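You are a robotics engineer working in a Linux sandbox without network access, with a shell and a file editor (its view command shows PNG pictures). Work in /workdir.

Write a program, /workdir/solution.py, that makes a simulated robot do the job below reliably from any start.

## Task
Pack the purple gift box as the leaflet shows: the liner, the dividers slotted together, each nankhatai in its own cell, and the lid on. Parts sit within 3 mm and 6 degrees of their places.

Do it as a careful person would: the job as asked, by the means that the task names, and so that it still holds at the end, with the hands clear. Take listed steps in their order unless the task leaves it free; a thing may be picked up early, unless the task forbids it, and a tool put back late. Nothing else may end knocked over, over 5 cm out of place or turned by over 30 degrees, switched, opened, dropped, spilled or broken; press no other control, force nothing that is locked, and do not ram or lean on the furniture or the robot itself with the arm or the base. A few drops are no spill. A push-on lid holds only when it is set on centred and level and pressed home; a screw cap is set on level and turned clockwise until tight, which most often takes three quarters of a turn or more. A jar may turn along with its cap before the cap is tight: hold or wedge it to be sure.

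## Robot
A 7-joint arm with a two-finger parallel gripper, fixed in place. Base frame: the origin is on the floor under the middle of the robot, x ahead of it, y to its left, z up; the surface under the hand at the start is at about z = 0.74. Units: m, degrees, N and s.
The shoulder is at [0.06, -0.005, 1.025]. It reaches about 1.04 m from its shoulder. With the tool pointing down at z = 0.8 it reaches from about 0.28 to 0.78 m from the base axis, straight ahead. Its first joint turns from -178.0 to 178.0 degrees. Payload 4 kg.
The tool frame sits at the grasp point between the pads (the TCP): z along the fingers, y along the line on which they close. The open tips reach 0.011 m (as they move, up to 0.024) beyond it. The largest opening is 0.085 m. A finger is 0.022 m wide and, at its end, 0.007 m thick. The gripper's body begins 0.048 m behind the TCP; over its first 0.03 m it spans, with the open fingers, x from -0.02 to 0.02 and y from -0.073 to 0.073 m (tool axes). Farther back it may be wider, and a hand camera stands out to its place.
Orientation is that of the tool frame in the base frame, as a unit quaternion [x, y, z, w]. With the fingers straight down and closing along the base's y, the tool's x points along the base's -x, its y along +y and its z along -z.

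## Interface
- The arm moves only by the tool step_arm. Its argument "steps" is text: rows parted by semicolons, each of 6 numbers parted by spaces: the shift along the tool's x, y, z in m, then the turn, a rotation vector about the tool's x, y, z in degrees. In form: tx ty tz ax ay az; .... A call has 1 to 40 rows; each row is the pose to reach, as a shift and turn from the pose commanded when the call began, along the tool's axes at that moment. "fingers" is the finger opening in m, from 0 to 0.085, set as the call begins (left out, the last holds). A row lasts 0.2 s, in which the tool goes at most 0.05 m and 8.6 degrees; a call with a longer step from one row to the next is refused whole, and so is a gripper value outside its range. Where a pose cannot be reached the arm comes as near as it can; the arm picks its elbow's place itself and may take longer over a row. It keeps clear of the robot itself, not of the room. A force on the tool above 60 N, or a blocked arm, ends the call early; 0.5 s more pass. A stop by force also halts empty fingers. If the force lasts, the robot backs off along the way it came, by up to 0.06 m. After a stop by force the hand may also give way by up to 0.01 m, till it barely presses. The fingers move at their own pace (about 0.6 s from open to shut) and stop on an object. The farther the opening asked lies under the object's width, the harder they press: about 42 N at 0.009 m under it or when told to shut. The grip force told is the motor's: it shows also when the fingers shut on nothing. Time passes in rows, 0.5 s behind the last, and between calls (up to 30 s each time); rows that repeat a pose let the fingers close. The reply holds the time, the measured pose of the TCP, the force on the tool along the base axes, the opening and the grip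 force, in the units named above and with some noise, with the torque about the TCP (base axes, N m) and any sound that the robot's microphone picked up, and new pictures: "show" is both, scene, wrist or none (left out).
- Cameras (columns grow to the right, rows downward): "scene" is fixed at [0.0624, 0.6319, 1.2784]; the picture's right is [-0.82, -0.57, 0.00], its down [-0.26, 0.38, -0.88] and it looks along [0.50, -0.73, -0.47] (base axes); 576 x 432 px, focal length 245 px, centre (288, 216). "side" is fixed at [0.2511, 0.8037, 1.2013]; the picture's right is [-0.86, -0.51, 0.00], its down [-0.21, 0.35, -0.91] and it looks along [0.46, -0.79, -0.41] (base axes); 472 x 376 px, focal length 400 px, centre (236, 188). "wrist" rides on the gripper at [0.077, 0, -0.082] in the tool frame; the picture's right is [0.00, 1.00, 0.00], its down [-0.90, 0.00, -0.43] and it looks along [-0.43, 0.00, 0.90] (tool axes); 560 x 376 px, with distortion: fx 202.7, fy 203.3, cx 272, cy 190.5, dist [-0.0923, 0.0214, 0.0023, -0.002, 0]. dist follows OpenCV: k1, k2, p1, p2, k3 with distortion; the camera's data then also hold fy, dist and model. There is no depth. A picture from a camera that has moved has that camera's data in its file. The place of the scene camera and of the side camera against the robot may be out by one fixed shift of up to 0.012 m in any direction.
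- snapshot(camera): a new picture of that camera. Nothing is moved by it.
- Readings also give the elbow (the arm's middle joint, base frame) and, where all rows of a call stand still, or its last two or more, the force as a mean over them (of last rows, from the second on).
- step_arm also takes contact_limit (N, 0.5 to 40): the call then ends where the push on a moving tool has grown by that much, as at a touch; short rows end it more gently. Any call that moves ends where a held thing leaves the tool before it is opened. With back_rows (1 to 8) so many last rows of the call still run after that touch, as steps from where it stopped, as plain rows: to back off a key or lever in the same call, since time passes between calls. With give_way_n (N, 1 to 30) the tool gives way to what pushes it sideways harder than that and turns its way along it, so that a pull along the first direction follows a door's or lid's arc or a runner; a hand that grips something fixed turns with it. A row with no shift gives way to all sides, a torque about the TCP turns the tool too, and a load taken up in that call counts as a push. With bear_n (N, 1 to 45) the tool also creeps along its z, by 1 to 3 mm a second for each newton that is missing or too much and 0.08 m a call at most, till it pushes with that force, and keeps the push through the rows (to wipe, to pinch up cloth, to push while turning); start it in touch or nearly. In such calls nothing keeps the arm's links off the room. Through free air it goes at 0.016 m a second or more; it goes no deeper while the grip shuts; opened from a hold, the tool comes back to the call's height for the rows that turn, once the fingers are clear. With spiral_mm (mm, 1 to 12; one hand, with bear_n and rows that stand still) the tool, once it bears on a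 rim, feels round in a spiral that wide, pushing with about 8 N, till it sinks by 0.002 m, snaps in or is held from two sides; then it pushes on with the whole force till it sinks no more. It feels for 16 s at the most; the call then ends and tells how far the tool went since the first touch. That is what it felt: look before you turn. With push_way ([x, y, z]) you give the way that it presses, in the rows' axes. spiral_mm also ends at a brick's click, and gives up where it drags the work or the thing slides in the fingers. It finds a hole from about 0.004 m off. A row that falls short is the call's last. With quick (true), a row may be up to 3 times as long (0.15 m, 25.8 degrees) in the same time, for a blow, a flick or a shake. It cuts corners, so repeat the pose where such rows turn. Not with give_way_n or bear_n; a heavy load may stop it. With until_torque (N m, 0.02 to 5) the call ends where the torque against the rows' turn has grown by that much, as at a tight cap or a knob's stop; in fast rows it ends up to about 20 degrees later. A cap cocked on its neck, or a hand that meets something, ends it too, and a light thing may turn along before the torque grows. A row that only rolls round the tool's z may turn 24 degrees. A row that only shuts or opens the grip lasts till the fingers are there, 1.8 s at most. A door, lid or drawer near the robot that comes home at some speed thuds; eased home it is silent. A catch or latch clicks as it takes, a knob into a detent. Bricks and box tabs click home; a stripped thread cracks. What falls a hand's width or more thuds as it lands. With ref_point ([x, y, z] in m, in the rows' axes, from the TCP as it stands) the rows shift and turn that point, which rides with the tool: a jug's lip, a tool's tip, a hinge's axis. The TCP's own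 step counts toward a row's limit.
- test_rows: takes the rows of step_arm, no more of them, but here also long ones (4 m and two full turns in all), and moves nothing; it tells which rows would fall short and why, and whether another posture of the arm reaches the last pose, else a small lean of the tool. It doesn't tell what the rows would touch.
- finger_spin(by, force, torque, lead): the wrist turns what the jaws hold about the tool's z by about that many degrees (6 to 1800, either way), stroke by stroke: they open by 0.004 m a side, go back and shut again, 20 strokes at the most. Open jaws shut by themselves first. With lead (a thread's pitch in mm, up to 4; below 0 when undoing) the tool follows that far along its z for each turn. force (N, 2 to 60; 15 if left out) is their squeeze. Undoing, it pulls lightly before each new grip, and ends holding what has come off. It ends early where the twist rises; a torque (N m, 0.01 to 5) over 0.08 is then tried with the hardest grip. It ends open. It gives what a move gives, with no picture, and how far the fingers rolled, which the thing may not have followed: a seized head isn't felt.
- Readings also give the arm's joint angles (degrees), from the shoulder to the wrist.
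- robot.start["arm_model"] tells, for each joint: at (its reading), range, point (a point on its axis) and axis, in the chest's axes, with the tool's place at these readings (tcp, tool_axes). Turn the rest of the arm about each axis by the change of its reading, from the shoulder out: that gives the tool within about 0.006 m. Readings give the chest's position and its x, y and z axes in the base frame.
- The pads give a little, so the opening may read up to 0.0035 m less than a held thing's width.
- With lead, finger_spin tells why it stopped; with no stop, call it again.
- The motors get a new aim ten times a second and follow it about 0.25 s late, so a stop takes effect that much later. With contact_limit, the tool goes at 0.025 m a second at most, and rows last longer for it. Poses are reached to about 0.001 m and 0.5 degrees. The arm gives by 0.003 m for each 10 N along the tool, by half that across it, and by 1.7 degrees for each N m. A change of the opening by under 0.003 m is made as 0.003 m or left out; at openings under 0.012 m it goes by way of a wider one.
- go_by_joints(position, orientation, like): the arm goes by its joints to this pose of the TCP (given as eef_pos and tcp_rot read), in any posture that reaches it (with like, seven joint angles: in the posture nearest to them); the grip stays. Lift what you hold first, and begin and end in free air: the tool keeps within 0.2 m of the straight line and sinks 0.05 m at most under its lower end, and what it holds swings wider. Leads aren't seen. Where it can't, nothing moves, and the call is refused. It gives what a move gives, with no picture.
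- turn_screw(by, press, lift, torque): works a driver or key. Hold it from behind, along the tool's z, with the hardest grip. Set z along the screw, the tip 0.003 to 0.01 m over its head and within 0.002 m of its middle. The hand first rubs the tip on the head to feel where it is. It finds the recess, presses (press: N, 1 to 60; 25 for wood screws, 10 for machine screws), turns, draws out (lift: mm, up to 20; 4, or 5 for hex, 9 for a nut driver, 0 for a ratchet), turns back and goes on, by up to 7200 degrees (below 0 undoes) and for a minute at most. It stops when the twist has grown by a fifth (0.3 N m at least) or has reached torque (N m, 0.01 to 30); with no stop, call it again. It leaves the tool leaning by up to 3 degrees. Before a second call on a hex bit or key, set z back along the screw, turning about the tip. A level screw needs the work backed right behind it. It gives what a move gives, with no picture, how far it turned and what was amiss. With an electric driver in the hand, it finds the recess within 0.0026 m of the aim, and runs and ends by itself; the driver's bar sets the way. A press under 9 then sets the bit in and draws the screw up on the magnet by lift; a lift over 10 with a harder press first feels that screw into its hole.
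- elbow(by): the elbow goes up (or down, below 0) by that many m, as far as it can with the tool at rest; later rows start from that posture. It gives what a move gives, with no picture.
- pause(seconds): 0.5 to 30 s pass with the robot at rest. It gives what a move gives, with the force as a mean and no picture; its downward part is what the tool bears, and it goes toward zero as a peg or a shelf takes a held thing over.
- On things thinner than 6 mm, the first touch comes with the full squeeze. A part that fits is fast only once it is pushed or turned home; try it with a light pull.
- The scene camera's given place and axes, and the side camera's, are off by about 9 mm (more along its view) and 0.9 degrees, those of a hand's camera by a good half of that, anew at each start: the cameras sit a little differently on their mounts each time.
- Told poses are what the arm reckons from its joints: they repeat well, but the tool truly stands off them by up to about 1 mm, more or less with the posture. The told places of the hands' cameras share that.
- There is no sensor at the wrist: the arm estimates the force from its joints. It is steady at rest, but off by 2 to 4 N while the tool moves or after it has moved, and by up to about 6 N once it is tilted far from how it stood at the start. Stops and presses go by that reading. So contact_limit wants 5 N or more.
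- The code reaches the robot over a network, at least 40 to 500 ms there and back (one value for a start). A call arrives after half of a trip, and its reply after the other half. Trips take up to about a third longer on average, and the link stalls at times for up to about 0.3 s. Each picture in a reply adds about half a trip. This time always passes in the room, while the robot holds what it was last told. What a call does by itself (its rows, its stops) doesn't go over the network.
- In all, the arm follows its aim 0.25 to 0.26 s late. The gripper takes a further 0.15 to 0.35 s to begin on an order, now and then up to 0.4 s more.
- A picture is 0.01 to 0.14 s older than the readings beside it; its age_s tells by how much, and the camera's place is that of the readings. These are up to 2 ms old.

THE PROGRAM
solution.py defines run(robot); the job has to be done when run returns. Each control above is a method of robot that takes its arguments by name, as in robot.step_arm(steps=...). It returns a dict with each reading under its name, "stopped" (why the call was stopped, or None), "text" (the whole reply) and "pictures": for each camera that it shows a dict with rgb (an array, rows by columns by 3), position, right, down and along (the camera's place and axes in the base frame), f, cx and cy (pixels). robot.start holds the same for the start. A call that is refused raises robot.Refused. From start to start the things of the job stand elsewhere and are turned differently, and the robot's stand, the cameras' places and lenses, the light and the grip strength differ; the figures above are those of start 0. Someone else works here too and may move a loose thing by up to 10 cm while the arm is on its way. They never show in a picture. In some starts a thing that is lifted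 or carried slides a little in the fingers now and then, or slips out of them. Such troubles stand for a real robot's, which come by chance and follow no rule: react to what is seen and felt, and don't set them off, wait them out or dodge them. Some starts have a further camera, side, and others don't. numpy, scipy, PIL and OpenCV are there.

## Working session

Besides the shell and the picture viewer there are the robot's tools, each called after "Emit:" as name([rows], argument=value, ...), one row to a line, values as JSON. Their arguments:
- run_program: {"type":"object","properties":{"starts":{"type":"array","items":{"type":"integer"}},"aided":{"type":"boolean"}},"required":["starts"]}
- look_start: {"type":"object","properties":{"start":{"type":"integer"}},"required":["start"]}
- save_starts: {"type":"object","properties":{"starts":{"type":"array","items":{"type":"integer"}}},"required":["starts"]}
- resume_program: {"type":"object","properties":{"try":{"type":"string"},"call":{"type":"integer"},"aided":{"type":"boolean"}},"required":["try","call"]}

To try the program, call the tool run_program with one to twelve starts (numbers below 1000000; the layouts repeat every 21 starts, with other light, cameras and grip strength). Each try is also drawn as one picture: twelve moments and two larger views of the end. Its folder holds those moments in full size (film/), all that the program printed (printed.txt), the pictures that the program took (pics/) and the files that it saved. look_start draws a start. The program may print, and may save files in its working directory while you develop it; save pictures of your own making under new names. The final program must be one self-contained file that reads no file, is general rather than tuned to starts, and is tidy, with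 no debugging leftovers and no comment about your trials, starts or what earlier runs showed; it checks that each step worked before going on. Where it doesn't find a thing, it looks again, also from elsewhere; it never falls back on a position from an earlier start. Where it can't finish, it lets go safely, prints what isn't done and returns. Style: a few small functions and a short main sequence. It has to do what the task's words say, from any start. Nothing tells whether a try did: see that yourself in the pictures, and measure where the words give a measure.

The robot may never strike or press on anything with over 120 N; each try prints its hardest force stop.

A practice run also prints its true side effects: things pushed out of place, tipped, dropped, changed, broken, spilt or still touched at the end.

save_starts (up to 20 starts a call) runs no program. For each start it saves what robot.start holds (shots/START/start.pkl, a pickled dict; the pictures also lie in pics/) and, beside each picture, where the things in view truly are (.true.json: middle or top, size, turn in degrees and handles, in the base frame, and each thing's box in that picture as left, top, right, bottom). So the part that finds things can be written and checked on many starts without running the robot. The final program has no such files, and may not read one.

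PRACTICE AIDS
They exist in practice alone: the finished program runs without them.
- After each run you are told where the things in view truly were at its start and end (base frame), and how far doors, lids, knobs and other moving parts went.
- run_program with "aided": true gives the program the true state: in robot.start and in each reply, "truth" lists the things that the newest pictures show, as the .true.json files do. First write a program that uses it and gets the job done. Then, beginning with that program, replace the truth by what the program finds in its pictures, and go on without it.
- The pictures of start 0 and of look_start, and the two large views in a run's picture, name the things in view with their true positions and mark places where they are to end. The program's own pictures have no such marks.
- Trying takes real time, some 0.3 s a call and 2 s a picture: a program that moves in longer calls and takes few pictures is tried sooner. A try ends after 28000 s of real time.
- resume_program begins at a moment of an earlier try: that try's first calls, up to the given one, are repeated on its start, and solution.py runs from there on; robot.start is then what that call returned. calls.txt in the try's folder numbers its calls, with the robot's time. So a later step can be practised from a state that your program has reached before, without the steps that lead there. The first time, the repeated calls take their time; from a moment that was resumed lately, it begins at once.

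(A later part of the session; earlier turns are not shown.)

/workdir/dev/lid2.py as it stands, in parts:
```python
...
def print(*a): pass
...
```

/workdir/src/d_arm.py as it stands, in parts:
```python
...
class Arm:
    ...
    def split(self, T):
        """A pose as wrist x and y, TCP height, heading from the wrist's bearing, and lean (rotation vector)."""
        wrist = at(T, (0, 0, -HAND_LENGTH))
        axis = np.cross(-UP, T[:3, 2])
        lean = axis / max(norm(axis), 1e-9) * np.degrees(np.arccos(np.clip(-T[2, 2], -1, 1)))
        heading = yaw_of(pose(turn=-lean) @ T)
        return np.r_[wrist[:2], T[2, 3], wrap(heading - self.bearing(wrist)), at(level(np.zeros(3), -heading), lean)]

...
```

```bash
cd /workdir; cat src/f_parts.py src/f_strays.py
```

```text
# ---------------------------------------------------------------- liner, dividers and lid
def wall_grips(y, z, rise, cost=0):
    """Pinches on a wall that runs along x, with their costs. They lean so that the camera sees the wall's end."""
    for lean in range(18, 46, 3):
        s = np.sin(np.radians(lean))
        for way in (1, -1):
            yield cost + lean, pinch((0.005 * way * s, y, z + rise * s), 90 - 90 * way, lean, WALL)


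def knob_grips():
    for lean in range(15, 64, 3):
        centre = (0, 0, LID[2] + 0.011 + 0.007 * np.sin(np.radians(lean)))
        for heading in range(0, 360, 10):
            yield lean, hand(centre, heading, lean) @ pose((0, 0, 0.007 - tip_of(0.03)))


def lies_true(view, T, edges):
    """Whether a part shows at T, level and at its height."""
    fitted, share = fit(view, T, edges, LOOSE)
    print('   true?', '%.2f' % share, (inv(T) @ fitted)[:3, 3] * 1e3, turn_of(inv(T) @ fitted))  #D
    off = inv(T) @ fitted
    return share > 0.5 and np.all(abs(off[:3, 3]) < (0.003, 0.003, 0.002)) and norm(turn_of(off)) < 1.5


class Part:
    """A thing that is pinched, carried over its seat and lowered into it.
    Over the seat, it meets the box at the height `entry` and is let go at `release`.
    In the fingers it may slide by `slack` (mm, degrees)."""
    slack = np.array([5, 5, 20, 1e-3, 1e-3, 10])

    def do(self, bench):
        insert(bench, self, *take(bench, self))

    def find(self, bench):
        bench.locate(self.name)
        return bench.where[self.name]

    def put(self, bench, T):
        bench.where[self.name] = T

    def refuge(self, bench, held):
        return bench.arm.aim

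    def aside(self, held):
        """Where to hold it so that the camera sees the box: ahead of the seat, and to the left."""
        return np.zeros(3)


class Liner(Part):
    name, base, size, thickness, opening = 'liner', 'box', LINER, WALL, 0.024
    entry, release, seat = BOX[2] - FLOOR, 0.005, pose((0, 0, FLOOR))
    edges, blocks = EDGES['liner'], BLOCKS['liner']
    grips = [grip for y in (-1, 1) for depth, cost in ((0.016, 0), (0.011, 30))
             for grip in wall_grips(y * (LINER[1] - WALL) / 2, LINER[2] - depth, 0.011, cost)]

    def aside(self, held):
        return np.array((0.014, -0.013 * np.sign(held[1, 3]), 0))

    def done(self, bench):
        view, T = bench.locate('liner'), bench.where['liner']
        T, _ = fit(view, level((*T[:2, 3], bench.table + FLOOR), yaw_of(T)), self.edges)
        floor = view.sample(np.float32(view.colours()['purple']), at(T, corners((0.15, 0.1)))[None])
        if floor.min() > 0.5 and lies_true(view, T, self.edges):
            bench.loose.remove('liner')
            bench.where.update(liner=T, box=raised(T, -FLOOR))
        return 'liner' not in bench.loose


class Lid(Part):
    name, base, size, thickness, opening = 'lid', 'liner', LID, 0.032, 0.055
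    entry, release, seat = FLOOR + LINER[2] - BOX[2], -0.002, pose((0, 0, BOX[2] - FLOOR))
    edges, blocks, slack = EDGES['lid'], BLOCKS['lid'], LOOSE
    grips = list(knob_grips())

    def aside(self, held):
        return np.array((-0.055, 0.04, 0))

    def done(self, bench):
        return lies_true(bench.locate('lid'), bench.where['liner'] @ self.seat, self.edges)


class Divider(Part):
    base, thickness, opening, entry, release = 'liner', LONG[1], 0.016, LINER[2], 0.0005
    slack = np.array([1e-3, 3, 20, 1e-3, 1e-3, 3])

    def __init__(self, size, place):
        self.name, self.size = 'long divider' if size == LONG else 'short divider', size
        self.seat = level((0, place, 0), 0) if size == LONG else level((place, 0, 0), 90)
        self.edges, self.blocks = divider_edges(size), solid_blocks(size)
        self.grips = list(wall_grips(0, size[2] - 0.013, 0.009))
        self.taken = False

    def find(self, bench):
        if not self.taken:
            bench.racked = look_at_rack(bench)
            mine = [i for i, (_, size) in enumerate(bench.racked) if size == self.size]
            if mine:
                return bench.racked.pop(min(mine, key=lambda i: norm((bench.racked[i][0] - bench.where['box'])[:3, 3])))[0]
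        return stand_up(bench, self.size)

    def put(self, bench, T):
        self.taken = True

    def refuge(self, bench, held):
        return over_clearing(bench, inv(held))

    def done(self, bench):
        view = bench.locate('liner')
        T = bench.where['liner'] @ self.seat
        fitted, share = fit(view, T, self.edges, FLAT + (0, 0, 2, 0, 0, 0))
        print('   placed', '%.2f' % share, abs(at(fitted, corners(self.size)) - at(T, corners(self.size))).max(0) * 1e3)  #D
        if share > SEEN and abs(at(fitted, corners(self.size)) - at(T, corners(self.size))).max() < 0.0027:
            bench.seated.append((self.seat, self.size))
            return True
        return False


def look_at_rack(bench):
    """Finds the rack anew. Gives the dividers in it."""
    def near_side():
        p = bench.where['rack'][:3, 3]
        return at(level(p, bench.arm.bearing(p)), (-0.025, 0, 0))

    before = near_side()
    for views in bench.searches(before, 0.12):
        if (rack := bench.spot('rack', views)) is not None:
            bench.where['rack'] = rack
            close = views[0].tool[2, 3] < TABLE + 0.15 and norm(near_side() - before) < 0.02
            return dividers_in(views[0] if close else bench.look_at(near_side()), rack)
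    raise Trouble('the rack is not to be seen')


def dividers_in(view, rack):
    """The poses and sizes of the dividers that stand in the rack."""
    _, b, light = chroma(view.rgb)
    x, y = np.meshgrid(np.arange(-0.13, 0.13, 0.002), np.arange(-0.08, 0.08, 0.001))

    def ridges(frame):
        points = at(frame, np.dstack([x, y, 0 * x + LONG[2]]))
        blue = view.sample(b + light, points)
        ridge = np.tanh(np.clip(blue - np.maximum(np.roll(blue, 3, 0), np.roll(blue, -3, 0)), 0, 1) / 0.25)
        return np.where(view.sees(points), ridge, np.float32(0.5))

    frame = max((rack @ level((0, 0, RACK[2]), yaw) for yaw in np.arange(-6, 6.1, 0.5)),
                key=lambda frame: np.sum(ridges(frame).mean(1) ** 4))
    ridge, found, sizes = ridges(frame) - 0.5, [], (LONG, SHORT)
    kernels = [np.float32([[-1] * 6 + [1] * round(size[0] / 0.002) + [-1] * 6]) for size in sizes]
    while True:
        score = np.array([cv2.filter2D(ridge, -1, k, borderType=cv2.BORDER_CONSTANT) - 300 * abs(x) for k in kernels])
        if score.max() < 24:
            return found
        k, i, j = np.unravel_index(score.argmax(), score.shape)
        found.append((frame @ pose((x[i, j], y[i, j], 0)), sizes[k]))
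        ridge[abs(y - y[i, j]) < 0.012] = -0.5
        print('   divider', sizes[k][0], '%.1f %.1f' % (score.max(), score[1 - k, i].max()), found[-1][0][:3, 3], yaw_of(frame))  #D


def choose_grip(bench, part, source):
    """The part's pose in the tool frame and its seat, for the easiest grip that serves at both ends."""
    arm, options, relief = bench.arm, [], Relief(bench, source[:3, 3], part.name)
    seats = [part.seat, part.seat @ level((0, 0, 0), 180)]
    seat = min(seats, key=lambda seat: abs(yaw_of(inv(source) @ bench.where[part.base] @ seat)))
    for cost, grip in part.grips:
        for seat in seats if isinstance(part, Divider) else [seat]:
            ends = source @ grip, bench.where[part.base] @ seat @ grip
            poses = [*ends, raised(ends[0], 0.035), raised(ends[1], part.entry + 0.018)]
            if arm.reaches(*poses, reach=REACH + 0.01):
                stretch = [arm.stretch(T) for T in poses]
                options.append((cost + 3000 * max(0.0, max(stretch) - REACH + 0.01) + 30 * np.mean(stretch)
                                + 0.04 * sum(abs(arm.split(T)[3]) for T in ends) + bench.whim(), ends, inv(grip), seat))
    for cost, ends, held, seat in sorted(options, key=lambda option: option[0]):
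        points = [at(T, hand_points(part.opening)) for T in ends]
        if bench.off_leaflet(np.concatenate(points)).min() > 0.008 and relief.rise(points[0], 1) < 0:
            print('   grip', '%.1f' % cost, [(round(arm.stretch(T), 3), arm.split(T)[3:].round(0)) for T in ends])  #D
            return held, seat
    raise Trouble(f'the hand cannot get at the {part.name}')


def take(bench, part):
    """Picks a part up. Gives its pose in the tool frame, and its seat."""
    arm = bench.arm
    guess = part.find(bench)
    held, seat = choose_grip(bench, part, guess)
    view = bench.look(raised(guess, 0.035) @ inv(held), fingers=part.opening)
    slack = LOOSE if tilt_of(guess) > 1 and part.name in bench.loose else FLAT
    source, share = best_fit(fit(view, guess, part.edges, slack, windows=windows) for windows in (NARROW, WIDE))
    print('   take', part.name, '%.2f' % share, (inv(guess) @ source)[:3, 3] * 1e3, source[:3, 3], yaw_of(source))  #D
    if share < SEEN:
        raise Trouble('it is no longer where it was')
    arm.move(raised(source, 0.016) @ inv(held))
    if not arm.lower(source @ inv(held), 8):
        raise Trouble('the fingers met something')
    view = arm.look(fingers=0.0, rest=5)
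    print('   gap', arm.gap, arm.reply['finger_force'])  #D
    if not 0.5 * part.thickness < arm.gap < part.thickness + 0.003:
        raise Trouble('the fingers missed it')
    part.put(bench, source)
    held = measure(view, inv(view.tool) @ source, part.edges, FLAT)
    arm.load, bench.refuge = at(held, corners(part.size)), part.refuge(bench, held)
    arm.rise(0.03, pace=0.01)
    return held, seat


def measure(view, held, edges, slack):
    """The pose of a held part in the tool frame, as this view shows it."""
    T = view.tool @ held
    fitted, share = fit(view, T, edges, slack)
    if share < SURE:
        fitted, share = best_fit([(fitted, share)] + [fit(view, raised(T, -slide), edges, slack, windows=WIDE)
                                                      for slide in (0, 0.005, 0.01) if slack[2] > 1000 * slide])
    print('   held', '%.2f' % share, (inv(T) @ fitted)[:3, 3] * 1e3, turn_of(inv(T) @ fitted))  #D
    if share > SEEN:
        return inv(view.tool) @ fitted
    if shows_at(view, T, edges):
        return held
    raise Trouble('it does not sit in the fingers as it should')


def insert(bench, part, held, seat):
    """Brings the part in the hand over its seat, lowers it and lets it go."""
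    arm = bench.arm
    for _ in range(5):
        expected = bench.where[part.base] @ seat
        hover = raised(expected, part.entry + 0.018) @ inv(held)
        aside = at(level(np.zeros(3), yaw_of(hover)), part.aside(held))
        view = bench.look(arm.in_reach(pose(aside) @ hover, REACH + 0.01))
        held = measure(view, held, part.edges, part.slack)
        arm.load = at(held, corners(part.size))
        screens = [(view.tool @ held, part.blocks, 0.001)]
        if not (bench.track(part.base, view, screens) or bench.unmoved(part.base, view, screens)):
            raise Trouble('the box is not to be seen')
        goal = bench.where[part.base] @ seat
        if norm(goal[:3, 3] - expected[:3, 3]) > 0.01:
            continue
        arm.move(raised(goal, part.entry + 0.012) @ inv(held))
        arm.settle(raised(goal, part.entry + 0.008) @ inv(held), arm.load)
        held = measure(arm.look(), held, part.edges, part.slack)
        if abs(at(arm.tool @ held, corners(part.size)) - at(arm.tool, arm.load))[:, :2].max() > 0.001:
            continue
        down = raised(arm.aim, (goal - arm.tool @ held)[2, 3] + part.release)
        arm.lower(down, 8, pace=0.003, rest=2)
        print('  down', arm.reply['wrist_force'], ((at(arm.tool @ held, corners(part.size)) - at(goal, corners(part.size))) @ goal[:3, :3] * 1e3).round(2)[[0, 3]].tolist())  #D
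        if arm.tool[2, 3] > down[2, 3] + 0.002 - min(part.release, 0):
            break
        part.put(bench, goal)
        arm.release(part.thickness + 0.012)
        return arm.rise(0.03, pace=0.015)
    raise Trouble('it does not go in')


# ---------------------------------------------------------------- finding a divider that has fallen
def whiteness(bench, view):
    """How much whiter than the table the picture is, with the tops of the known dividers wiped out."""
    a, b, light, _ = view.tones(0.5)
    image = np.maximum(light - 3 * np.hypot(a - 0.02, b + 0.07) + 0.5, 0)
    known = np.zeros(image.shape, np.uint8)
    for T, size in bench.dividers():
        top = at(T, np.outer(np.linspace(-0.52, 0.52, 20), (size[0], 0, 0)) + size[2] * UP)
        cv2.polylines(known, [np.int32(view.project(top[view.framed(top, -40)]).round())], False, 1, 5)
    return np.where(known, cv2.morphologyEx(image, cv2.MORPH_OPEN, np.ones((9, 9))), image)


def readings(bench, views, images, points):
    """What each view's image shows at these points; not a number where the liner hides them."""
    for view, image in zip(views, images):
        hidden = shadowed(view.camera[:3, 3], points, bench.where['liner'], BLOCKS['liner'], 0)
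        yield np.where(hidden, np.nan, view.sample(image, points))


def strip_scores(bench, views, images, poses, length, width):
    """How well a white strip, lying in the x-y plane of each of these poses, stands out in the views."""
    x = np.r_[-0.002 - length / 2, np.linspace(0.002 - length / 2, length / 2 - 0.002, 14), length / 2 + 0.002]
    y = np.array([-1, -1, 0, 1, 1]) * (width / 2 + np.array([0.0015, -0.001, 0, -0.001, 0.0015]))
    grid = np.array([(u, v, 0, 1) for u in x for v in y]).T
    total, count = 0, 2
    for w in readings(bench, views, images, (poses @ grid).transpose(0, 2, 1)[..., :3]):
        w = w.reshape(-1, len(x), len(y))
        sides = w[:, 1:-1, 1:4].min(2) - w[:, 1:-1, [0, 4]].max(2)
        ends = w[:, [1, -2], 2] - w[:, [0, -1], 2]
        contrast = np.tanh(np.c_[sides, ends, ends] / 0.45)
        total, count = total + np.nansum(contrast, 1), count + np.isfinite(contrast).sum(1)
    return total / np.maximum(count, 36)


def white_lines(bench, views, images, centre, length, rng):
    """Poses whose x axes run through pairs of points that are white and narrow in all the views."""
    points = np.r_[centre[:2], bench.table] + rng.uniform((-0.17, -0.17, 0), (0.17, 0.17, 0.045), (600, 800, 3))
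    narrow = [cv2.morphologyEx(np.nan_to_num(image), cv2.MORPH_TOPHAT, np.ones((35, 35))) + 0 * image for image in images]
    narrow = np.array(list(readings(bench, views, narrow, points)))
    points = points[(np.sum(narrow > 0.25, 0) >= 2) & ~np.any(narrow < 0.1, 0) & (bench.off_leaflet(points) > 0.003)]
    a, b = rng.choice(np.r_[points, [centre, centre + (0.1, 0, 0)]], (2, 20000))
    a, b = (p[(norm(a - b) > 0.06) & (norm(a - b) < length)] for p in (a, b))
    way = (b - a) / norm(b - a)[:, None]
    return level((a + b) / 2, np.degrees(np.arctan2(way[:, 1], way[:, 0]))) @ pose(turn=np.outer(way[:, 2], (0, -57.3, 0)))


def find_strip(bench, views, centre, size):
    """The score, pose and width of the white strip that shows best: a divider's face, or its top if it stands."""
    rng, results = np.random.default_rng(0), []
    images = [np.where(view.hand_mask(), np.nan, whiteness(bench, view)).astype(np.float32) for view in views]
    lines = white_lines(bench, views, images, centre, size[0], rng)
    for width, lowest, roll, spin in ((size[1], size[2] - 0.0015, 0, 0), (size[2], 0, 0, 15), (size[2], 0, 90, 15)):
        poses = lines @ pose(turn=(roll, 0, 0))
        for spread in np.geomspace(1.5, 0.08, 30):
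            scores = (strip_scores(bench, views, images, poses, size[0], width)
                      - (poses[:, 2, 3] < bench.table + lowest) - 0.15 * np.minimum(abs(poses[:, 2, 1]), 0.25))
            best = poses[np.argsort(-scores)[:40]]
            change = rng.normal(size=(15, 40, 6)) * spread * (12, 1.5, 3, spin, 1.5, 1) * (rng.random((15, 40, 6)) < 0.5)
            poses = np.concatenate([best, *(best @ nudge(change))])
        strip = max(best[0] @ pose(turn=[(0, 0, 0), (180, 0, 0)]), key=lambda T: T[2, 2])
        if tilt_of(strip) > 60:  # on its edge
            up = np.sign(strip[2, 1])
            strip, width = strip @ pose((0, up * width / 2, 0), (-90 * up, 0, 0)), size[1]
        results.append((scores.max(), strip, width))
    print('   strips', [('%.2f' % s, T[:3, 3], '%.0f %.0f' % (yaw_of(T), tilt_of(T))) for s, T, w in results[:1] + [max(results[1:], key=lambda r: r[0])]])  #D
    return max(results, key=lambda result: result[0])


def notch_depth(views, strip, size, y):
    """How dark a divider's notches show along this line of the strip."""
    notches = np.array((-1, 0, 1) if size == LONG else (-0.5, 0.5)) * PITCH
    points = at(strip, [[(x + dx, y, 0) for dx in np.arange(-0.006, 0.0061, 0.0005)] for x in notches])
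    rows = np.concatenate([view.sample(np.log(view.raw[..., 2] + 6), points)[view.sees(points).all(1)] for view in views])
    depth = np.median(np.minimum(rows[:, :4].mean(1), rows[:, -4:].mean(1)) - rows[:, 6:-6].min(1))
    print('   notch', y, '%.2f' % depth)  #D
    return depth


class Stray:
    """A divider that is out of its place. Its pose is that of the strip that shows: its upper edge if it stands,
    else its face, with y toward its top."""

    def __init__(self, views, strip, width, size):
        self.pose, self.width, self.size, self.lies = strip, width, size, width > size[1]
        if self.lies:
            left = notch_depth(views, strip, size, 0.006) > notch_depth(views, strip, size, -0.006)
            self.pose = strip @ level((0, 0, 0), 0 if left == (size == LONG) else 180)
        self.upright = not self.lies and (notch_depth(views, strip, size, 0) > 0.2) == (size == LONG)
        self.p, self.heading = strip[:3, 3], yaw_of(strip)


def find_stray(bench, size):
    centres = [T[:3, 3] for T in (bench.arm.left_at, bench.clearing, bench.where['rack'], bench.where['box'])]
    for _ in range(7):
        if not centres:
            break
        centre = np.r_[centres.pop(0)[:2], TABLE]
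        views = [bench.look_at(at(level(centre, bench.arm.bearing(centre) + way), (0.07, 0, 0)), 0.11)
                 for way in (0, 90, 180, 270)]
        score, strip, width = find_strip(bench, views, centre, size)
        if score > 0.33 and norm(strip[:2, 3] - centre[:2]) > 0.07:
            centres.insert(0, strip[:3, 3])
        elif score > 0.45:
            return Stray(views, strip, width, size)
    raise Trouble('it is not to be seen')


# ---------------------------------------------------------------- standing a fallen divider up
EDGES_HOLD = 0.0155  # the opening that holds a lying divider gently by its long edges


def corner_pinch(p, heading, lean):
    """The leaning tool with the lowest corners of its finger tips on either side of p."""
    return pinch(p, heading, lean, 0.01) @ pose((0.011, 0, 0))


def has_room(bench, relief, T, opening):
    points = at(T, hand_points(opening))
    return relief.rise(points, 1) < 0 and bench.off_leaflet(points).min() > 0.008 and bench.arm.reaches(T, raised(T, 0.04))


def stray_grip(bench, relief, stray, misses):
    """A pinch between a stray's notches for which there is room, at its middle unless that has been missed.
    Gives the tool's pose on the stray, the opening, and whether it is at the middle."""
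    places = [0] + [side * x for x in np.arange(PITCH / 4, stray.size[0] / 2 - 0.007, PITCH / 2) for side in (1, -1)]
    plays = ((0.008, 0), (0.005, 0), (0.005, 0.003), (0.005, -0.003), (0.0025, 0))
    depths = (0,) if stray.lies else (0.009, 0.006)
    for x, (play, y), depth, lean, way in product(places[misses:], plays, depths, (42, 35, 28), (1, -1)):
        grip, opening = corner_pinch((x - 0.004 * way, y, -depth), 90 - 90 * way, lean), stray.width + 2 * play
        if all(has_room(bench, relief, stray.pose @ grip, gap) for gap in (opening, stray.width)):
            print('   stray grip', x, play, y, depth, lean, way)  #D
            return grip, opening, x == 0
    return None


def over_clearing(bench, grip):
    """The tool pose that puts a divider, gripped like this, on the clearing."""
    poses = [bench.clearing @ level((0, 0, 0), turn) @ grip for turn in (0, 180)]
    return bench.in_front(min(poses, key=lambda T: 1e4 * norm((bench.in_front(T) - T)[:3, 3]) + abs(bench.arm.split(T)[3])))


def topple_in_hand(bench, grip):
    """Turns the hand on its side and opens it a little, so that a divider held by its edges falls flat on a pad."""
    arm, T = bench.arm, pose(turn=(108, 0, 0)) @ grip
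    T = level((0.68, 0, 0.96), -np.degrees(np.arctan2(T[1, 2], T[0, 2]))) @ T
    bearing = arm.bearing(bench.clearing[:3, 3])
    T = min((level((*arm.shoulder[:2], 0), bearing + turn) @ T for turn in (0, -20, 20, -40, 40, -60, 60)),
            key=lambda T: norm((bench.in_front(T) - T)[:3, 3]))
    upright = hand(arm.polar(0.5, arm.bearing(T[:3, 3]), 0.96), arm.bearing(T[:3, 3]) + arm.split(T)[3])
    bench.go(upright)
    if arm.gap > LONG[2] - 0.001:
        arm.lift_elbow()
        arm.move(T, rest=3)
        arm.grip(0.024)
        arm.grip(0.0)
        print('   toppled', arm.gap, arm.reply['joint angles'])  #D
        if not arm.holding:
            arm.unload()
        arm.move(upright)


def fetch(bench, stray, grip, opening, at_middle):
    """Takes a stray to the clearing; one that lay and is held by its middle is stood up. Tells whether it caught it."""
    arm, size = bench.arm, stray.size
    view = bench.look(raised(stray.pose @ grip, 0.03), fingers=opening)
    spine = Edge(np.outer(np.linspace(-0.45, 0.45, 50), (size[0], 0, 0)), (1, 0, 0), (0, 1, 0), WHITE, stray.width)
    T = raised(fit(view, stray.pose, [spine], np.array([1e-3, 3, 1e-3, 1e-3, 1e-3, 1]))[0] @ grip, -0.004 * stray.lies)
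    arm.move(raised(T, 0.016))
    arm.lower(T, 10)
    arm.grip(EDGES_HOLD * stray.lies)
    print('   edge gap', arm.gap, arm.reply['finger_force'], arm.reply['wrist_force'], (inv(stray.pose) @ T @ inv(grip))[:3, 3] * 1e3)  #D
    if caught := abs(arm.gap - stray.width) < (0.0012 if stray.lies else 0.0005):
        arm.load = at(inv(grip), corners(size) - (size[2] + size[1] - stray.width) * UP)
        bench.refuge = over_clearing(bench, raised(grip, size[2] + size[1] - stray.width))
        arm.rise(0.03, pace=0.01)
        if stray.lies and at_middle:
            topple_in_hand(bench, grip)
        bench.put_down()
    bench.let_go()
    return caught


def drag(bench, relief, p, heading, shift, push, depth=0.0025):
    """Feels for a surface near p with the shut fingers, and draws them along, aiming `push` below it.
    Tells whether there was room for that."""
    arm = bench.arm
    for lean, turn in product((0, 12, 24, 36), (0, 180)):
        T = corner_pinch(p, heading + turn, lean)
        if has_room(bench, relief, raised(T, 0.002), 0.0) and arm.reaches(pose(shift) @ T):
            bench.go(raised(T, 0.02), fingers=0.0)
            arm.attempt(raised(T, -depth), contact_limit=10)
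            print('   drag', p * 1e3, shift * 1e3, lean, arm.reply['wrist_force'], (arm.tool - T)[2, 3] * 1e3)  #D
            T[2, 3] = arm.tool[2, 3] - push
            arm.attempt(T, pose(shift) @ T, contact_limit=15)
            arm.rise(0.03, pace=0.015)
            return True
    return False


def make_way(bench, relief, stray):
    """Draws the box or the rack a little away from a stray beside it, or else the stray away from what is next to it.
    Gives the rack's shift."""
    across = level(stray.p, stray.heading)[:3, 1]
    for name, size, floor in (('box', BOX, FLOOR), ('rack', RACK, RACK[2])):
        T = bench.where[name]
        gap = np.max(abs(at(inv(T), stray.p))[:2] - np.array(size[:2]) / 2)
        shift = (0.026 - gap) * across * np.sign(across @ (T[:3, 3] - stray.p))
        spots = sorted(product(np.arange(-0.04, 0.041, 0.004), repeat=2), key=norm)
        if 0 < gap < 0.02 and any(drag(bench, relief, at(T, (*spot, floor)), yaw_of(T), shift, 0.0015) for spot in spots):
            return shift * (name == 'rack')
    way = min((across, -across), key=lambda w: sum(relief.rise(stray.p[None] + d * w, 5) for d in (0.008, 0.016, 0.024)))
    if any(drag(bench, relief, stray.p + d * way, stray.heading, 0.012 * way, 0.0005, 0.003 + 0.009 * abs(stray.pose[2, 1]))
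           for d in (0.006, 0.008)):
        return np.zeros(3)
    raise Trouble('the fingers cannot get at it')


def stand_up(bench, size):
    """Finds a divider that has fallen and sees to it that it stands free on the table. Gives its pose."""
    misses = 0
    for _ in range(10):
        stray = find_stray(bench, size)
        relief, foot = Relief(bench, stray.p), level((*stray.p[:2], bench.table), stray.heading)
        free = (not stray.lies and abs(stray.p[2] - bench.table - size[2]) < 0.003
                and abs(stray.pose[2, 0]) < 0.02 and relief.rise(foot[None, :3, 3], 30) < 0.003)
        bench.arm.left_at = stray.pose
        if free and stray.upright:
            return foot
        if not free and (grip := stray_grip(bench, relief, stray, misses)):
            misses, shift = 0 if fetch(bench, stray, *grip) else misses + 1, np.zeros(3)
        else:
            shift = make_way(bench, relief, stray)
        bench.locate('liner')
        seen = look_at_rack(bench)
        bench.racked = [min(seen, key=lambda new: norm((new[0] - T)[:3, 3] - shift), default=(T, size))
                        for T, size in bench.racked]
    raise Trouble('it will not stand')
```

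```bash
cd /workdir; cat src/g_cakes.py src/h_main.py; cat dev/tail.py
```

```text
# ---------------------------------------------------------------- finding the nankhatai
FLAVOURS = ('pistachio', 'rose', 'cocoa')
FLOWER = dict(pistachio=(-1, 0, 0), rose=(0, -1, 0), cocoa=(0, 0, 1))  # how the flower on top stands out
GRAIN = 0.00025  # the pixel size of a straightened picture of it


class Cake:
    def __init__(self, flavour, p):
        self.flavour, self.p = flavour, p


def ring(step, inner, outer):
    """An averaging kernel."""
    ticks = np.arange(-round(outer / step), round(outer / step) + 1) * step
    r = np.hypot(*np.meshgrid(ticks, ticks))
    kernel = ((r >= inner) & (r < outer)).astype(np.float32)
    return kernel / kernel.sum()


def spot_cakes(plan):
    """Round patches of the three colours, as cakes on the table or on the tray."""
    def mean(mask, inner, outer):
        return cv2.filter2D(plan.masks[mask], -1, ring(plan.step, inner, outer))

    scores = np.array([mean(f, 0, 0.018) - mean(f, 0.025, 0.031) for f in FLAVOURS])
    best, table, cakes = scores.max(0), mean('table', 0.03, 0.042), []
    while best.max() > 0.55:
        i = np.unravel_index(best.argmax(), best.shape)
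        cakes.append(Cake(FLAVOURS[scores[:, i[0], i[1]].argmax()], np.r_[plan.points[i][:2], TABLE + FLOOR * (table[i] < 0.35)]))
        cakes[-1].score = best[i], table[i]  #D
        best[norm(plan.points - plan.points[i]) < 0.035] = 0
    return cakes


def fine_detail(image):
    return cv2.GaussianBlur(image, (0, 0), 2) - cv2.GaussianBlur(image, (0, 0), 10)


@cache
def flower_models():
    """A dot with five round it, at all its turns."""
    grid = np.dstack(np.meshgrid(*[np.arange(-60, 61) * GRAIN] * 2))
    models = []
    for turn in range(0, 72, 9):
        dots = [(0, 0)] + [at(level((0, 0, 0), turn + 72 * i), (0.0042, 0, 0))[:2] for i in range(5)]
        model = np.min([norm(grid - dot) for dot in dots], 0) < 0.00145
        models.append(fine_detail(cv2.GaussianBlur(model.astype(np.float32), (0, 0), 1.2))[30:-30, 30:-30])
    return models


def flower(view, flavour, top, reach=0.008):
    """Where the flower on a cake shows, level with top and within reach of it; None if it does not."""
    ticks = np.arange(-round(reach / GRAIN) - 30, round(reach / GRAIN) + 31) * GRAIN
    points = top + np.dstack([*np.meshgrid(ticks, ticks), np.zeros((len(ticks),) * 2)])
    image = fine_detail(view.sample(np.log(np.maximum(view.rgb, 0) + 6) @ np.float32(FLOWER[flavour]), points))
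    score = np.max([cv2.matchTemplate(image, model, cv2.TM_CCOEFF_NORMED) for model in flower_models()], 0)
    i = np.unravel_index(score.argmax(), score.shape)
    found = points[i[0] + 30, i[1] + 30]
    flower.score = score[i]  #D
    return found if score[i] > 0.6 and view.framed(found[None])[0] else None


def list_cakes(bench, views, centre, half):
    """Brings the list of loose cakes up to date with what these views show."""
    plan = bench.plan(views, centre, half, TABLE + 0.022, 0.003)
    seen = cv2.erode(plan.seen, np.ones((17, 17)), borderValue=0)

    def in_sight(cake):
        j, i = np.round((cake.p[:2] - plan.points[0, 0, :2]) / plan.step).astype(int)
        return 0 <= min(i, j) and max(i, j) < len(seen) and seen[i, j]

    def loose(cake):
        return np.any(abs(at(inv(bench.where['box']), cake.p))[:2] > np.array(BOX[:2]) / 2)

    bench.cakes = [c for c in bench.cakes if not in_sight(c)] + [c for c in spot_cakes(plan) if in_sight(c) and loose(c)]


def triangulate(sightings, guess):
    """The point nearest to the rays (view, point), held loosely to the guessed height."""
    A, b = [0.1 * UP[None]], [0.1 * guess[2:]]
    for view, point in sightings:
        way = point - view.camera[:3, 3]
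        across = np.eye(3) - np.outer(way, way) / (way @ way)
        A, b = A + [across], b + [across @ point]
    return np.linalg.lstsq(np.concatenate(A), np.concatenate(b), rcond=None)[0]


# ---------------------------------------------------------------- packing the nankhatai
CAKE_OPEN, CAKE_LOOSE = 0.056, 0.047
CAKE_HOLDS = (0.0408, 0.0406, 0.0404, 0.0402, 0.04)
CAKE_HOVER = 0.036


def cake_grip(p, heading, lean):
    return hand(p + 0.016 * UP, heading, lean) @ pose((0.0057 * np.sin(np.radians(lean)), 0, 0.004 - tip_of(CAKE[0])))


def clutter(view, cake):
    """A function that tells how high the cloth or the tray's rim may stand under given points."""
    a, b, _ = chroma(cv2.GaussianBlur(view.rgb, (0, 0), 1))
    colours = view.colours()
    other = ~(colours['table'] | colours['pistachio'] | colours['rose'] | colours['purple'])
    heights = (other * np.where(b - a < -0.15, 0.05, 0.017)).astype(np.float32)

    def under(points):
        low = points * (1, 1, 0) + (TABLE + 0.015) * UP
        known = view.sees(low) & (norm(low[:, :2] - cake.p[:2]) > 0.027)
        return TABLE + view.sample(heights, low[None])[0] * known
    return under


def set_downs(bench, relief, p, lean, spare):
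    """Tool poses that let a cake go over p, as low as the fingers allow, with their costs."""
    arm, points = bench.arm, hand_points(CAKE_LOOSE)
    for heading in yaw_of(bench.where['liner']) + np.arange(0, 360, 15):
        T = cake_grip(p, heading, lean)
        if (arm.reaches(T, raised(T, CAKE_HOVER), reach=REACH + 0.008 - spare)
                and bench.off_leaflet(at(T, points)).min() > 0.006 + spare):
            drop = max(0.0, relief.rise(at(T, points), 2) + 0.002)
            yield 1000 * drop + 0.03 * abs(arm.split(T)[3]) + 0.3 * bench.whim(), heading, drop


def pick_ups(bench, relief, cake, lean, under):
    """Headings for taking a cake, with costs that grow as the room round the hand shrinks."""
    arm, points = bench.arm, hand_points(CAKE_OPEN)
    for turn in range(-120, 121, 8):
        T = cake_grip(cake.p, arm.bearing(cake.p) + turn, lean)
        if arm.reaches(T, raised(T, 0.04)):
            world = at(T, points)
            low, room = world[world[:, 2] < TABLE + 0.055], bench.off_leaflet(world).min()
            tight = [relief.rise(low, margin) > -0.002 for margin in (2, 5, 9)]
            if room > 0.004 and not tight[0]:
                near = np.concatenate([low, cake.p + (low - cake.p) * (1.2, 1.2, 1)])
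                soft = np.mean(np.maximum(under(near) - near[:, 2], 0))
                cost = 10 * sum(tight) + 1500 * max(0.0, 0.02 - room) + 3000 * soft + 0.03 * abs(turn)
                yield cost + bench.whim(), arm.bearing(cake.p) + turn


def plan_cake(bench, cake, place, view):
    """The lean, and the headings for taking the cake and for setting it down; None if there is no way."""
    here, there, under = Relief(bench, cake.p, cake), Relief(bench, place, cake), clutter(view, cake)
    best = (np.inf,)
    for lean in range(0, 73, 4):
        if 0.4 * lean < best[0]:
            up = min(pick_ups(bench, here, cake, lean, under), default=None)
            down = up and min(set_downs(bench, there, place, lean, 0.007), default=None)
            if down:
                best = min(best, (0.4 * lean + up[0] + down[0], lean, up[1], down[1]))
    print('   plan', np.array(best))  #D
    return best[1:] or None


def find_cake(bench, flavour, near):
    """Looks closely at the loose cake of this flavour that is nearest to a point. Gives it with the view."""
    overviews, view, looked_at = bench.overviews(), None, np.full(3, np.inf)
    for _ in range(10):
        cake = min((c for c in bench.cakes if c.flavour == flavour), key=lambda c: norm(c.p - near), default=None)
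        if cake is None:
            if not (views := next(overviews, None)):
                break
            list_cakes(bench, views, (0.6, 0.15), 0.7)
        elif norm(cake.p - looked_at) > 0.04:
            looked_at, view = cake.p, bench.look_at(cake.p, 0.11)
            list_cakes(bench, [view], cake.p, 0.2)
            if not any(c.flavour == flavour and norm(c.p - cake.p) < 0.015 for c in bench.cakes): print('   NOTE gone from', cake.p)  #D
        elif (top := flower(view, flavour, cake.p + CAKE[2] * UP)) is not None:
            print('   cake', looked_at, cake.p, getattr(cake, 'score', 0), flower.score, top)  #D
            cake.p = top - CAKE[2] * UP
            return cake, view
        else:
            print('   NOTE no flower', cake.p, flower.score)  #D
            bench.cakes.remove(cake)
    raise Trouble(f'no {flavour} nankhatai is to be seen')


def close_gently(arm):
    """Closes a little farther each time, until the fingers just press. A firm grip would dent a cake."""
    for opening in CAKE_HOLDS:
        arm.grip(opening)
        force = arm.squeeze()
        print('   close', opening, arm.gap, force)  #D
        if force > 0.95:
            return
        arm.grip(CAKE_OPEN)
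    raise Trouble('the fingers missed it')


def take_cake(bench, cake, first, heading, lean):
    """Picks a cake up. Gives where its top is in the tool frame."""
    arm, top = bench.arm, cake.p + CAKE[2] * UP
    second = bench.look(raised(cake_grip(cake.p, heading, lean), 0.04), fingers=CAKE_OPEN)
    again = flower(second, cake.flavour, top)
    print('   again', flower.score, again is not None and (again - top) * 1e3)  #D
    if again is None:
        raise Trouble('it is no longer where it was')
    top = triangulate([(first, top), (second, again)], top) if norm(again - top) < 0.003 else again
    grasp = cake_grip(top - CAKE[2] * UP, heading, lean)
    arm.move(raised(grasp, 0.02))
    if not arm.lower(grasp, 6):
        raise Trouble('the fingers met something')
    before = top  #D
    close_gently(arm)
    if (top := flower(arm.look(rest=1), cake.flavour, top)) is None:
        raise Trouble('it does not sit in the fingers as it should')
    print('   gap', arm.gap, arm.reply['finger_force'], flower.score, (top - before) @ arm.tool[:3, :3] * 1e3)  #D
    held = at(inv(arm.tool), top) * (1, 0, 1)
    arm.load, bench.refuge = at(inv(arm.tool), top + corners(CAKE) - CAKE[2] * UP), arm.aim
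    arm.rise(0.03, pace=0.015)
    return held


def set_cake(bench, cake, place, held, lean):
    """Lets the cake in the hand go over a place."""
    arm = bench.arm
    options = [(cost + 0.1 * abs(wrap(heading - yaw_of(arm.aim))), heading, drop)
               for cost, heading, drop in set_downs(bench, Relief(bench, place, cake), place, lean, 0)]
    if not options:
        raise Trouble('its place is out of reach')
    _, heading, drop = min(options)
    T = cake_grip(place, heading, lean)
    T[:2, 3] += (place - at(T, held))[:2]
    bench.go(raised(T, drop + 0.016))
    arm.settle(raised(T, drop + 0.012), held[None])
    down = raised(arm.aim, -0.012)
    arm.lower(down, 6)
    print('   set', (at(arm.tool, held) - place) * 1e3, drop * 1e3)  #D
    if arm.tool[2, 3] > down[2, 3] + 0.003:
        raise Trouble('it met something on the way down')
    arm.release(CAKE_LOOSE)
    bench.cakes.remove(cake)
    arm.rise(0.03, pace=0.02)


def make_room(bench, cake):
    """Moves the loose cake nearest to this one out of the way."""
    other = min((c for c in bench.cakes if c is not cake), key=lambda c: norm(c.p - cake.p), default=None)
    if other is None or norm(other.p - cake.p) > 0.2:
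        raise Trouble('the hand cannot get at it')
    p = bench.clearing[:3, 3]
    place = bench.bare_spot(bench.plan([bench.look_at(p, 0.26)], p, 0.25, TABLE), (0.1, 0.1), p)[:3, 3]
    other, view = find_cake(bench, other.flavour, other.p)
    if not (plan := plan_cake(bench, other, place, view)):
        raise Trouble('the hand cannot get at it')
    lean, heading, _ = plan
    set_cake(bench, other, place, take_cake(bench, other, view, heading, lean), lean)
    bench.cakes.append(Cake(other.flavour, place))


class Filling:
    """A cell and the flavour that belongs in it."""

    def __init__(self, flavour, row, column):
        self.name = f'{flavour} nankhatai in row {row + 1}, column {column + 1}'
        self.flavour, self.cell = flavour, np.array(((column - 1.5) * PITCH, (1 - row) * PITCH, 0))

    def place(self, bench):
        return at(bench.where['liner'], self.cell)

    def do(self, bench):
        cake, view = find_cake(bench, self.flavour, bench.arm.shoulder)
        while not (plan := plan_cake(bench, cake, self.place(bench), view)):
            make_room(bench, cake)
            cake, view = find_cake(bench, cake.flavour, cake.p)
        lean, heading, final = plan
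        held = take_cake(bench, cake, view, heading, lean)
        for back in (0, 0.13):
            hover = raised(cake_grip(self.place(bench), final, lean), CAKE_HOVER) @ pose((0, 0, -back))
            view = bench.look(bench.arm.in_reach(hover))
            top = flower(view, self.flavour, at(view.tool, held))
            print('   in hand', flower.score, top is not None and (at(inv(view.tool), top) - held) * 1e3, bench.arm.gap, bench.arm.reply['finger_force'])  #D
            if top is None:
                if bench.arm.reply['finger_force'] < 0.35:
                    bench.arm.unload()
                raise Trouble('it does not sit in the fingers as it should')
            screens = [(level(top - CAKE[2] * UP, 0), solid_blocks(CAKE), 0.002)]
            if bench.unmoved('liner', view, screens) or bench.track('liner', view, screens):
                return set_cake(bench, cake, self.place(bench), held, lean)
        raise Trouble('the box is not to be seen')

    def done(self, bench):
        view = bench.locate('liner')
        place = self.place(bench)
        if (top := flower(view, self.flavour, place + CAKE[2] * UP)) is None:  # a finger may hide it
            view = bench.look_at(place, 0.11)
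            top = flower(view, self.flavour, place + CAKE[2] * UP)
        print('   landed', flower.score, top is not None and (at(inv(bench.where['liner']), top) - self.cell) * 1e3)  #D
        if top is None and Plan([view], place, 0.014, place[2] + 0.022, 0.002).masks[self.flavour].mean() < 0.4:
            return False
        if top is None or norm((top - place)[:2]) > 0.003:
            print(f'Not done: the {self.name} does not sit in the middle of its cell.')
        bench.filled.append(self.cell)
        return True


LEAFLET_PATTERN = ('pcrp', 'rccr', 'prcp')  # the rows of cells from far to near, each from left to right


# ---------------------------------------------------------------- the job
TRIES = 8


def leaflet_steps():
    dividers = [Divider(LONG, y * PITCH) for y in (-0.5, 0.5)] + [Divider(SHORT, x * PITCH) for x in (0, -1, 1)]
    fillings = [Filling(flavour, row, column) for flavour in FLAVOURS for row, letters in enumerate(LEAFLET_PATTERN)
                for column, letter in enumerate(letters) if letter == flavour[0]]
    return [Liner(), *dividers, *fillings, Lid()]


def persist(bench, step):
    """Does a step, and does it again until it is seen to be done."""
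    print('==', step.name)  #D
    for bench.failures in range(TRIES):
        try:
            step.do(bench)
        except Trouble as trouble:
            print(f'TROUBLE {step.name}: {trouble}')
            bench.arm.look()  #D
            bench.put_down()
            bench.let_go()
        if step.done(bench):
            return
        print('NOT DONE')  #D
    raise Trouble(f'the {step.name} did not work')


def run(robot):
    bench, steps = Bench(Arm(robot)), leaflet_steps()
    try:
        bench.survey()
        while steps:
            persist(bench, steps[0])
            steps.pop(0)
    except (Trouble, robot.Refused) as trouble:
        print(f'Stopped, as {trouble}. Not done:', '; '.join(step.name for step in steps))
    bench.put_down()
    bench.let_go()
    print('END')  #D


# ---- development only
import copy as _copy, pickle as _pickle, os as _os, time as _time
_FITS = []
class _Rec:
    def __init__(s, robot): s._r = robot; s.start = robot.start; s.Refused = robot.Refused; s.log = [('start', {}, s._slim(robot.start))]
    def _slim(s, o):
        d = {k: v for k, v in o.items() if k not in ('pictures',)}
        d['pictures'] = {c: {k: v for k, v in p.items() if k != 'rgb'} for c, p in o.get('pictures', {}).items()}
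        if _B: d['state'] = dict(eye=dict(vars(_B[0].arm.eye)), cakes=[dict(vars(c)) for c in _B[0].cakes], load=_B[0].arm.load, left_at=_B[0].arm.left_at, bench=_copy.deepcopy({k: v for k, v in vars(_B[0]).items() if k not in ('arm', 'cakes')}))
        return d
    def __getattr__(s, name):
        f = getattr(s._r, name)
        def g(**k):
            o = f(**k); s.log.append((name, k, s._slim(o)))
            for p in o.get('pictures', {}).values(): p['call'] = len(s.log) - 1
            return o
        return g
_B = []
_init = Bench.__init__
def _new(self, *a): _init(self, *a); _B.append(self)
Bench.__init__ = _new
_fit = fit
def fit(view, T, edges, slack=FLAT, screens=(), *a, **k):
    out = _fit(view, T, edges, slack, screens, *a, **k)
    _FITS.append((view.picture.get('call'), T, out[0], out[1], [vars(e) for e in edges], slack, screens)); return out
_run = run
_LINES = []
def print(*a):
    _LINES.append('[%d] ' % (len(_R.log) - 1) + ' '.join(str(x) for x in a).replace('np.float64', '').replace('np.float32', '').replace('array', ''))
def run(robot):
    global _R
    np.set_printoptions(precision=3, suppress=True, linewidth=200)
    _R = _Rec(robot)
    try: _run(_R)
    except Exception:
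        import traceback; _LINES.append('CRASH ' + ' | '.join(l.strip() for l in traceback.format_exc().splitlines()[-9:] if '^' not in l and '~' not in l))
    finally:
        _pickle.dump(_R.log, open('log.pkl', 'wb')); _pickle.dump(_FITS, open('fits.pkl', 'wb')); open('notes.txt', 'w').write('\n'.join(_LINES) + '\n')
```

```bash
cd /workdir; for s in 446 351 452 326 431; do echo == $s; grep "landed" runs/054_start$s/notes.txt | awk '{print $1,$3,$4,$5,$6,$7}' | tr '\n' ';'; echo; done; ls runs/054_start446; OMP_NUM_THREADS=1 python3 dev/tails.py 52 | head -60
```

```text
== 446
[120] 0.86647123 [-0.23 0.269 28. ];[127] 0.38102514 False   ;[147] 0.87440634 [-0.21 0.518 28. ];[164] 0.8614534 [-0.307 -0.728 28. ];[190] 0.86392343 [-0.499 0.039 28. ];[211] 0.90430766 [-0.499 0.039 28. ];[226] 0.9233344 [-0.518 -0.21 28. ];[244] 0.9119842 [-0.23 0.269 28. ];[265] 0.91845274 [-1.476 0.365 28. ];[290] 0.8921077 [ 1.438 -0.863 28.;[308] 0.8880976 [ 0.191 -0.767 28.;[327] 0.92069703 [ 0.269 0.23 28.;[345] 0.9300517 [ 0.479 -0.288 28.;
== 351
[159] 0.8721553 [-0.438 -1.029 28. ];[181] 0.90319514 [-0.234 -0.265 28. ];[203] 0.89183676 [-0.514 0.219 28. ];[218] 0.89844 [-0.453 -0.779 28. ];[236] 0.9369117 [-0.015 0.25 28. ];[254] 0.9247312 [-0. 0. 28.] ;[273] 0.88236296 [-0.983 -0.31 28. ];[295] 0.915199 [-0.219 -0.514 28. ];[314] 0.88639545 [-0. 0. 28.] ;[337] 0.9178641 [ 0.031 -0.499 28.;[355] 0.91142756 [ 0.03 -0.499 28.;[374] 0.9113738 [-0.015 0.25 28. ];
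== 452
[160] 0.87950146 [-0.251 0.249 28. ];[178] 0.81595397 [-0.747 -0.504 28. ];[198] 0.88988614 [-1.252 0.242 28. ];[219] 0.8749997 [ 0.753 -0.495 28.;[237] 0.8971367 [-0.252 0.248 28. ];[257] 0.91616493 [-0.005 0.75 28. ];[278] 0.9225164 [-0.255 0.748 28. ];[296] 0.9156065 [-0.503 0.497 28. ];[314] 0.89268553 [-0.495 -0.753 28. ];[333] 0.90292346 [-0.753 0.495 28. ];[356] 0.8654311 [-0.252 0.248 28. ];[375] 0.9038795 [-0.003 0.5 28. ];
== 326
[155] 0.8575416 [-0. -0.75 28. ];[175] 0.71115357 [-0.25 -0.5 28. ];[194] 0.87389916 [ 0.5 -0. 28.;[214] 0.87482923 [ 2.5 0.249 28.;[232] 0.8997222 [-0. -1. 28.] ;[250] 0.9007213 [ 0.5 -0. 28.;[272] 0.8970972 [-0.25 -0.75 28. ];[290] 0.88781226 [ 0.5 -0.25 28.;[309] 0.86263746 [-0.75 0.75 28. ];[329] 0.8804679 [-0. -0.75 28. ];[350] 0.8581795 [ 0.25 0.25 28.;[368] 0.8914063 [ 0.5 -0. 28.;
== 431
[123] 0.8258851 [ 0.001 -0.25 28.;[141] 0.84634954 [-0.002 0.5 28. ];[163] 0.850084 [-1. -0.004 28. ];[182] 0.82467955 [-0.249 -0.251 28. ];[202] 0.88806736 [ 0.251 -0.249 28.;[217] 0.89197016 [-0.252 0.499 28. ];[237] 0.892908 [ 0.249 0.501 28.;[255] 0.91009414 [ 0.251 -0.249 28.;[275] 0.84534 [ 0.001 -0.25 28.;[296] 0.8590167 [-1.25 -0.004 28. ];[318] 0.86076814 [-0.251 0.249 28. ];[336] 0.8680254 [-0.248 -0.501 28. ];
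calls.txt
film
film.png
fits.pkl
log.pkl
notes.txt
pics
printed.txt
solution.py
 find box                    32 med 0.97 0.56(052/192:17) 0.58(052/352:17) 0.94(052/326:4) 0.94(052/346:4)
 find lid                    32 med 0.46 0.01(053/207:133) 0.03(054/326:415) 0.05(053/202:149) 0.06(053/201:134)
 find liner                  32 med 0.40 0.08(052/192:178) 0.08(052/399:193) 0.10(054/339:170) 0.12(054/431:175)
 find rack                   32 med 0.87 0.69(052/392:4) 0.74(052/399:4) 0.77(052/454:4) 0.79(052/192:4)
 rack                        23 med 0.42 0.37(052/191:26) 0.41(052/422:165) 0.41(052/346:88) 0.41(052/392:92)
 rackdiff                    23 med 0.09 0.09(052/392:28) 0.09(052/191:66) 0.09(052/352:45) 0.09(052/196:45)
cake again                   23 med 0.86 0.77(052/422:373) 0.79(052/346:298) 0.83(052/191:308) 0.84(052/392:369)
cake cake                    23 med 0.85 0.73(052/399:160) 0.75(052/422:391) 0.75(052/346:314) 0.81(052/191:325)
cake gap                     23 med 0.86 0.76(052/346:288) 0.78(052/422:381) 0.81(054/332:171) 0.82(054/431:133)
cake in                      23 med 0.87 0.82(052/422:207) 0.83(052/346:271) 0.85(052/454:164) 0.85(052/352:170)
cake landed                  23 med 0.82 0.69(052/422:215) 0.69(052/346:182) 0.71(054/326:175) 0.77(052/191:175)
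cake spot                    23 med 0.90 0.74(052/454:249) 0.86(052/346:314) 0.88(052/392:368) 0.88(054/452:315)
cake track liner             23 med 1.00 0.89(052/346:145) 0.92(052/422:230) 0.96(054/413:179) 0.98(052/191:160)
lid held                     31 med 0.70 0.50(052/353:358) 0.50(053/206:125) 0.59(054/343:327) 0.60(052/196:346)
lid take                     31 med 1.00 0.06(053/203:120) 0.50(052/353:355) 0.59(054/343:324) 0.60(052/352:325)
lid track lid                31 med 1.00 0.03(053/204:137) 0.03(053/205:148) 0.04(053/206:166) 0.06(053/208:157)
lid track liner              27 med 1.00 0.70(053/201:232) 0.70(053/203:228) 0.70(054/350:430) 0.70(054/413:406)
lid true?                    30 med 0.13 0.00(053/202:136) 0.00(053/203:125) 0.00(053/208:128) 0.00(054/326:379)
liner held                   32 med 0.91 0.54(054/446:15) 0.55(052/422:15) 0.57(053/208:93) 0.62(052/317:15)
liner take                   32 med 1.00 0.00(054/339:12) 0.69(052/392:12) 0.75(052/352:12) 0.80(052/422:12)
liner track box              31 med 0.99 0.70(052/352:17) 0.74(052/192:17) 0.89(052/191:17) 0.94(052/392:17)
liner track liner            32 med 1.00 0.04(053/205:98) 0.06(052/326:34) 0.33(053/201:22) 0.42(053/203:85)
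liner true?                  31 med 1.00 0.42(053/205:61) 0.50(053/202:27) 0.50(053/207:89) 0.89(052/346:25)
long divider held            23 med 1.00 0.99(054/332:44) 1.00(052/191:30) 1.00(052/192:29) 1.00(052/196:35)
long divider placed          23 med 1.00 1.00(052/191:65) 1.00(052/192:40) 1.00(052/196:44) 1.00(052/317:43)
long divider take            23 med 1.00 1.00(052/191:27) 1.00(052/192:26) 1.00(052/196:32) 1.00(052/317:30)
long divider track liner     23 med 1.00 0.54(052/191:32) 0.83(052/352:51) 0.89(052/346:41) 0.90(052/422:53)
short divider held           23 med 1.00 1.00(052/191:87) 1.00(052/192:60) 1.00(052/196:63) 1.00(052/317:62)
short divider placed         23 med 1.00 1.00(052/191:96) 1.00(052/192:70) 1.00(052/196:72) 1.00(052/317:76)
short divider take           23 med 1.00 0.50(052/191:84) 0.50(052/352:61) 0.50(054/332:86) 0.50(054/350:98)
short divider track liner    23 med 1.00 0.53(054/339:83) 0.55(054/350:103) 0.56(054/431:86) 0.57(054/413:80)
survey cal                   32 med 0.84 0.54(054/350:10) 0.56(053/203:10) 0.60(053/207:10) 0.64(054/413:10)
survey leaflet               32 med 0.78 0.48(054/431:10) 0.48(054/452:10) 0.54(052/392:10) 0.58(052/399:10)
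```

```bash
cd /workdir; cat > /tmp/l.py <<'E'
import glob,re,numpy as np
v=[]
for d in sorted(glob.glob('runs/0*')):
    n=int(d.split('/')[1][:3])
    if n<33: continue
    try: t=open(d+'/notes.txt').read()
    except: continue
    for m in re.finditer(r'\[(\d+)\]\s+landed (\S+) \[\s*(\S+)\s+(\S+)',t):
        v.append((np.hypot(float(m[3]),float(m[4])),d,m[1],m[3],m[4]))
v.sort(reverse=True)
print(len(v)); 
for x in v[:15]: print(x)
a=np.array([x[0] for x in v]); print(np.percentile(a,[50,90,99,99.5]))
E
python3 /tmp/l.py; sed -n '/^\[194\] ==/,/^\[214\]/p' runs/054_start326/notes.txt
```

```text
882
(np.float64(3.010493979399394), 'runs/035_start164', '263', '-2.585', '1.543')
(np.float64(2.794916277815849), 'runs/042_start168', '184', '2.399', '-1.434')
(np.float64(2.512369598606065), 'runs/054_start326', '214', '2.5', '0.249')
(np.float64(2.4999289989917712), 'runs/033_start147', '143', '-2.493', '0.186')
(np.float64(2.1209104177215976), 'runs/042_start182', '171', '-2.119', '-0.09')
(np.float64(2.015364979352375), 'runs/041_start169', '316', '1.936', '-0.56')
(np.float64(1.952401854127372), 'runs/043_start189', '202', '1.393', '-1.368')
(np.float64(1.9038765716295791), 'runs/052_start196', '179', '0.835', '-1.711')
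(np.float64(1.820343099528218), 'runs/041_start169', '242', '-1.807', '-0.22')
(np.float64(1.8030288405901886), 'runs/052_start422', '195', '-0.268', '-1.783')
(np.float64(1.7674255288413145), 'runs/054_start413', '161', '1.377', '1.108')
(np.float64(1.6777022977870657), 'runs/042_start187', '198', '-0.837', '1.454')
(np.float64(1.677476974506655), 'runs/054_start467', '256', '-1.445', '0.852')
(np.float64(1.6773467143080467), 'runs/041_start174', '186', '-1.606', '0.484')
(np.float64(1.6770846728773117), 'runs/054_start446', '290', '1.438', '-0.863')
[0.55910285 1.2496229  1.80631855 2.07816452]
[194] == pistachio nankhatai in row 3, column 4
[195]    cake [0.975 0.193 0.74 ] [0.979 0.194 0.74 ] ((0.99999994), (1.0)) 0.8656906 [0.981 0.194 0.768]
[195]    plan [ 32.988  44.     12.216 405.036]
[196]    again 0.901469 [ 0.25 -0.25  0.  ]
[200]    close 0.0408 0.0412 0.15000000000000002
[203]    close 0.0406 0.0412 1.9
[204]    gap 0.0412 1.7 0.91940105 [-0.251  0.436 -0.243]
[206]    in hand 0.8976835 [-0.001  0.354  0.   ] 0.0408 1.2
[206]    shows 0.00 0.0
[206]    find liner 0.13
[206]    track liner 0.00 [0. 0. 0.] 0.00 0.0
[207]    in hand 0.907938 [-0.001  0.354  0.001] 0.0408 1.8
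[207]    shows 1.00 0.39035010934964604
[209]    settle 0 [[-0.12, 0.04]]
[210]    set [-0.11   0.431 41.244] 13.40682187675457
[212]    elbow [-43.2, 73.4, -55.9, 64.5, 17.7, 37.7, 60.7]
[214]    track liner 1.00 [ 0.156 -0.077 -0.   ] -0.01 0.0
```

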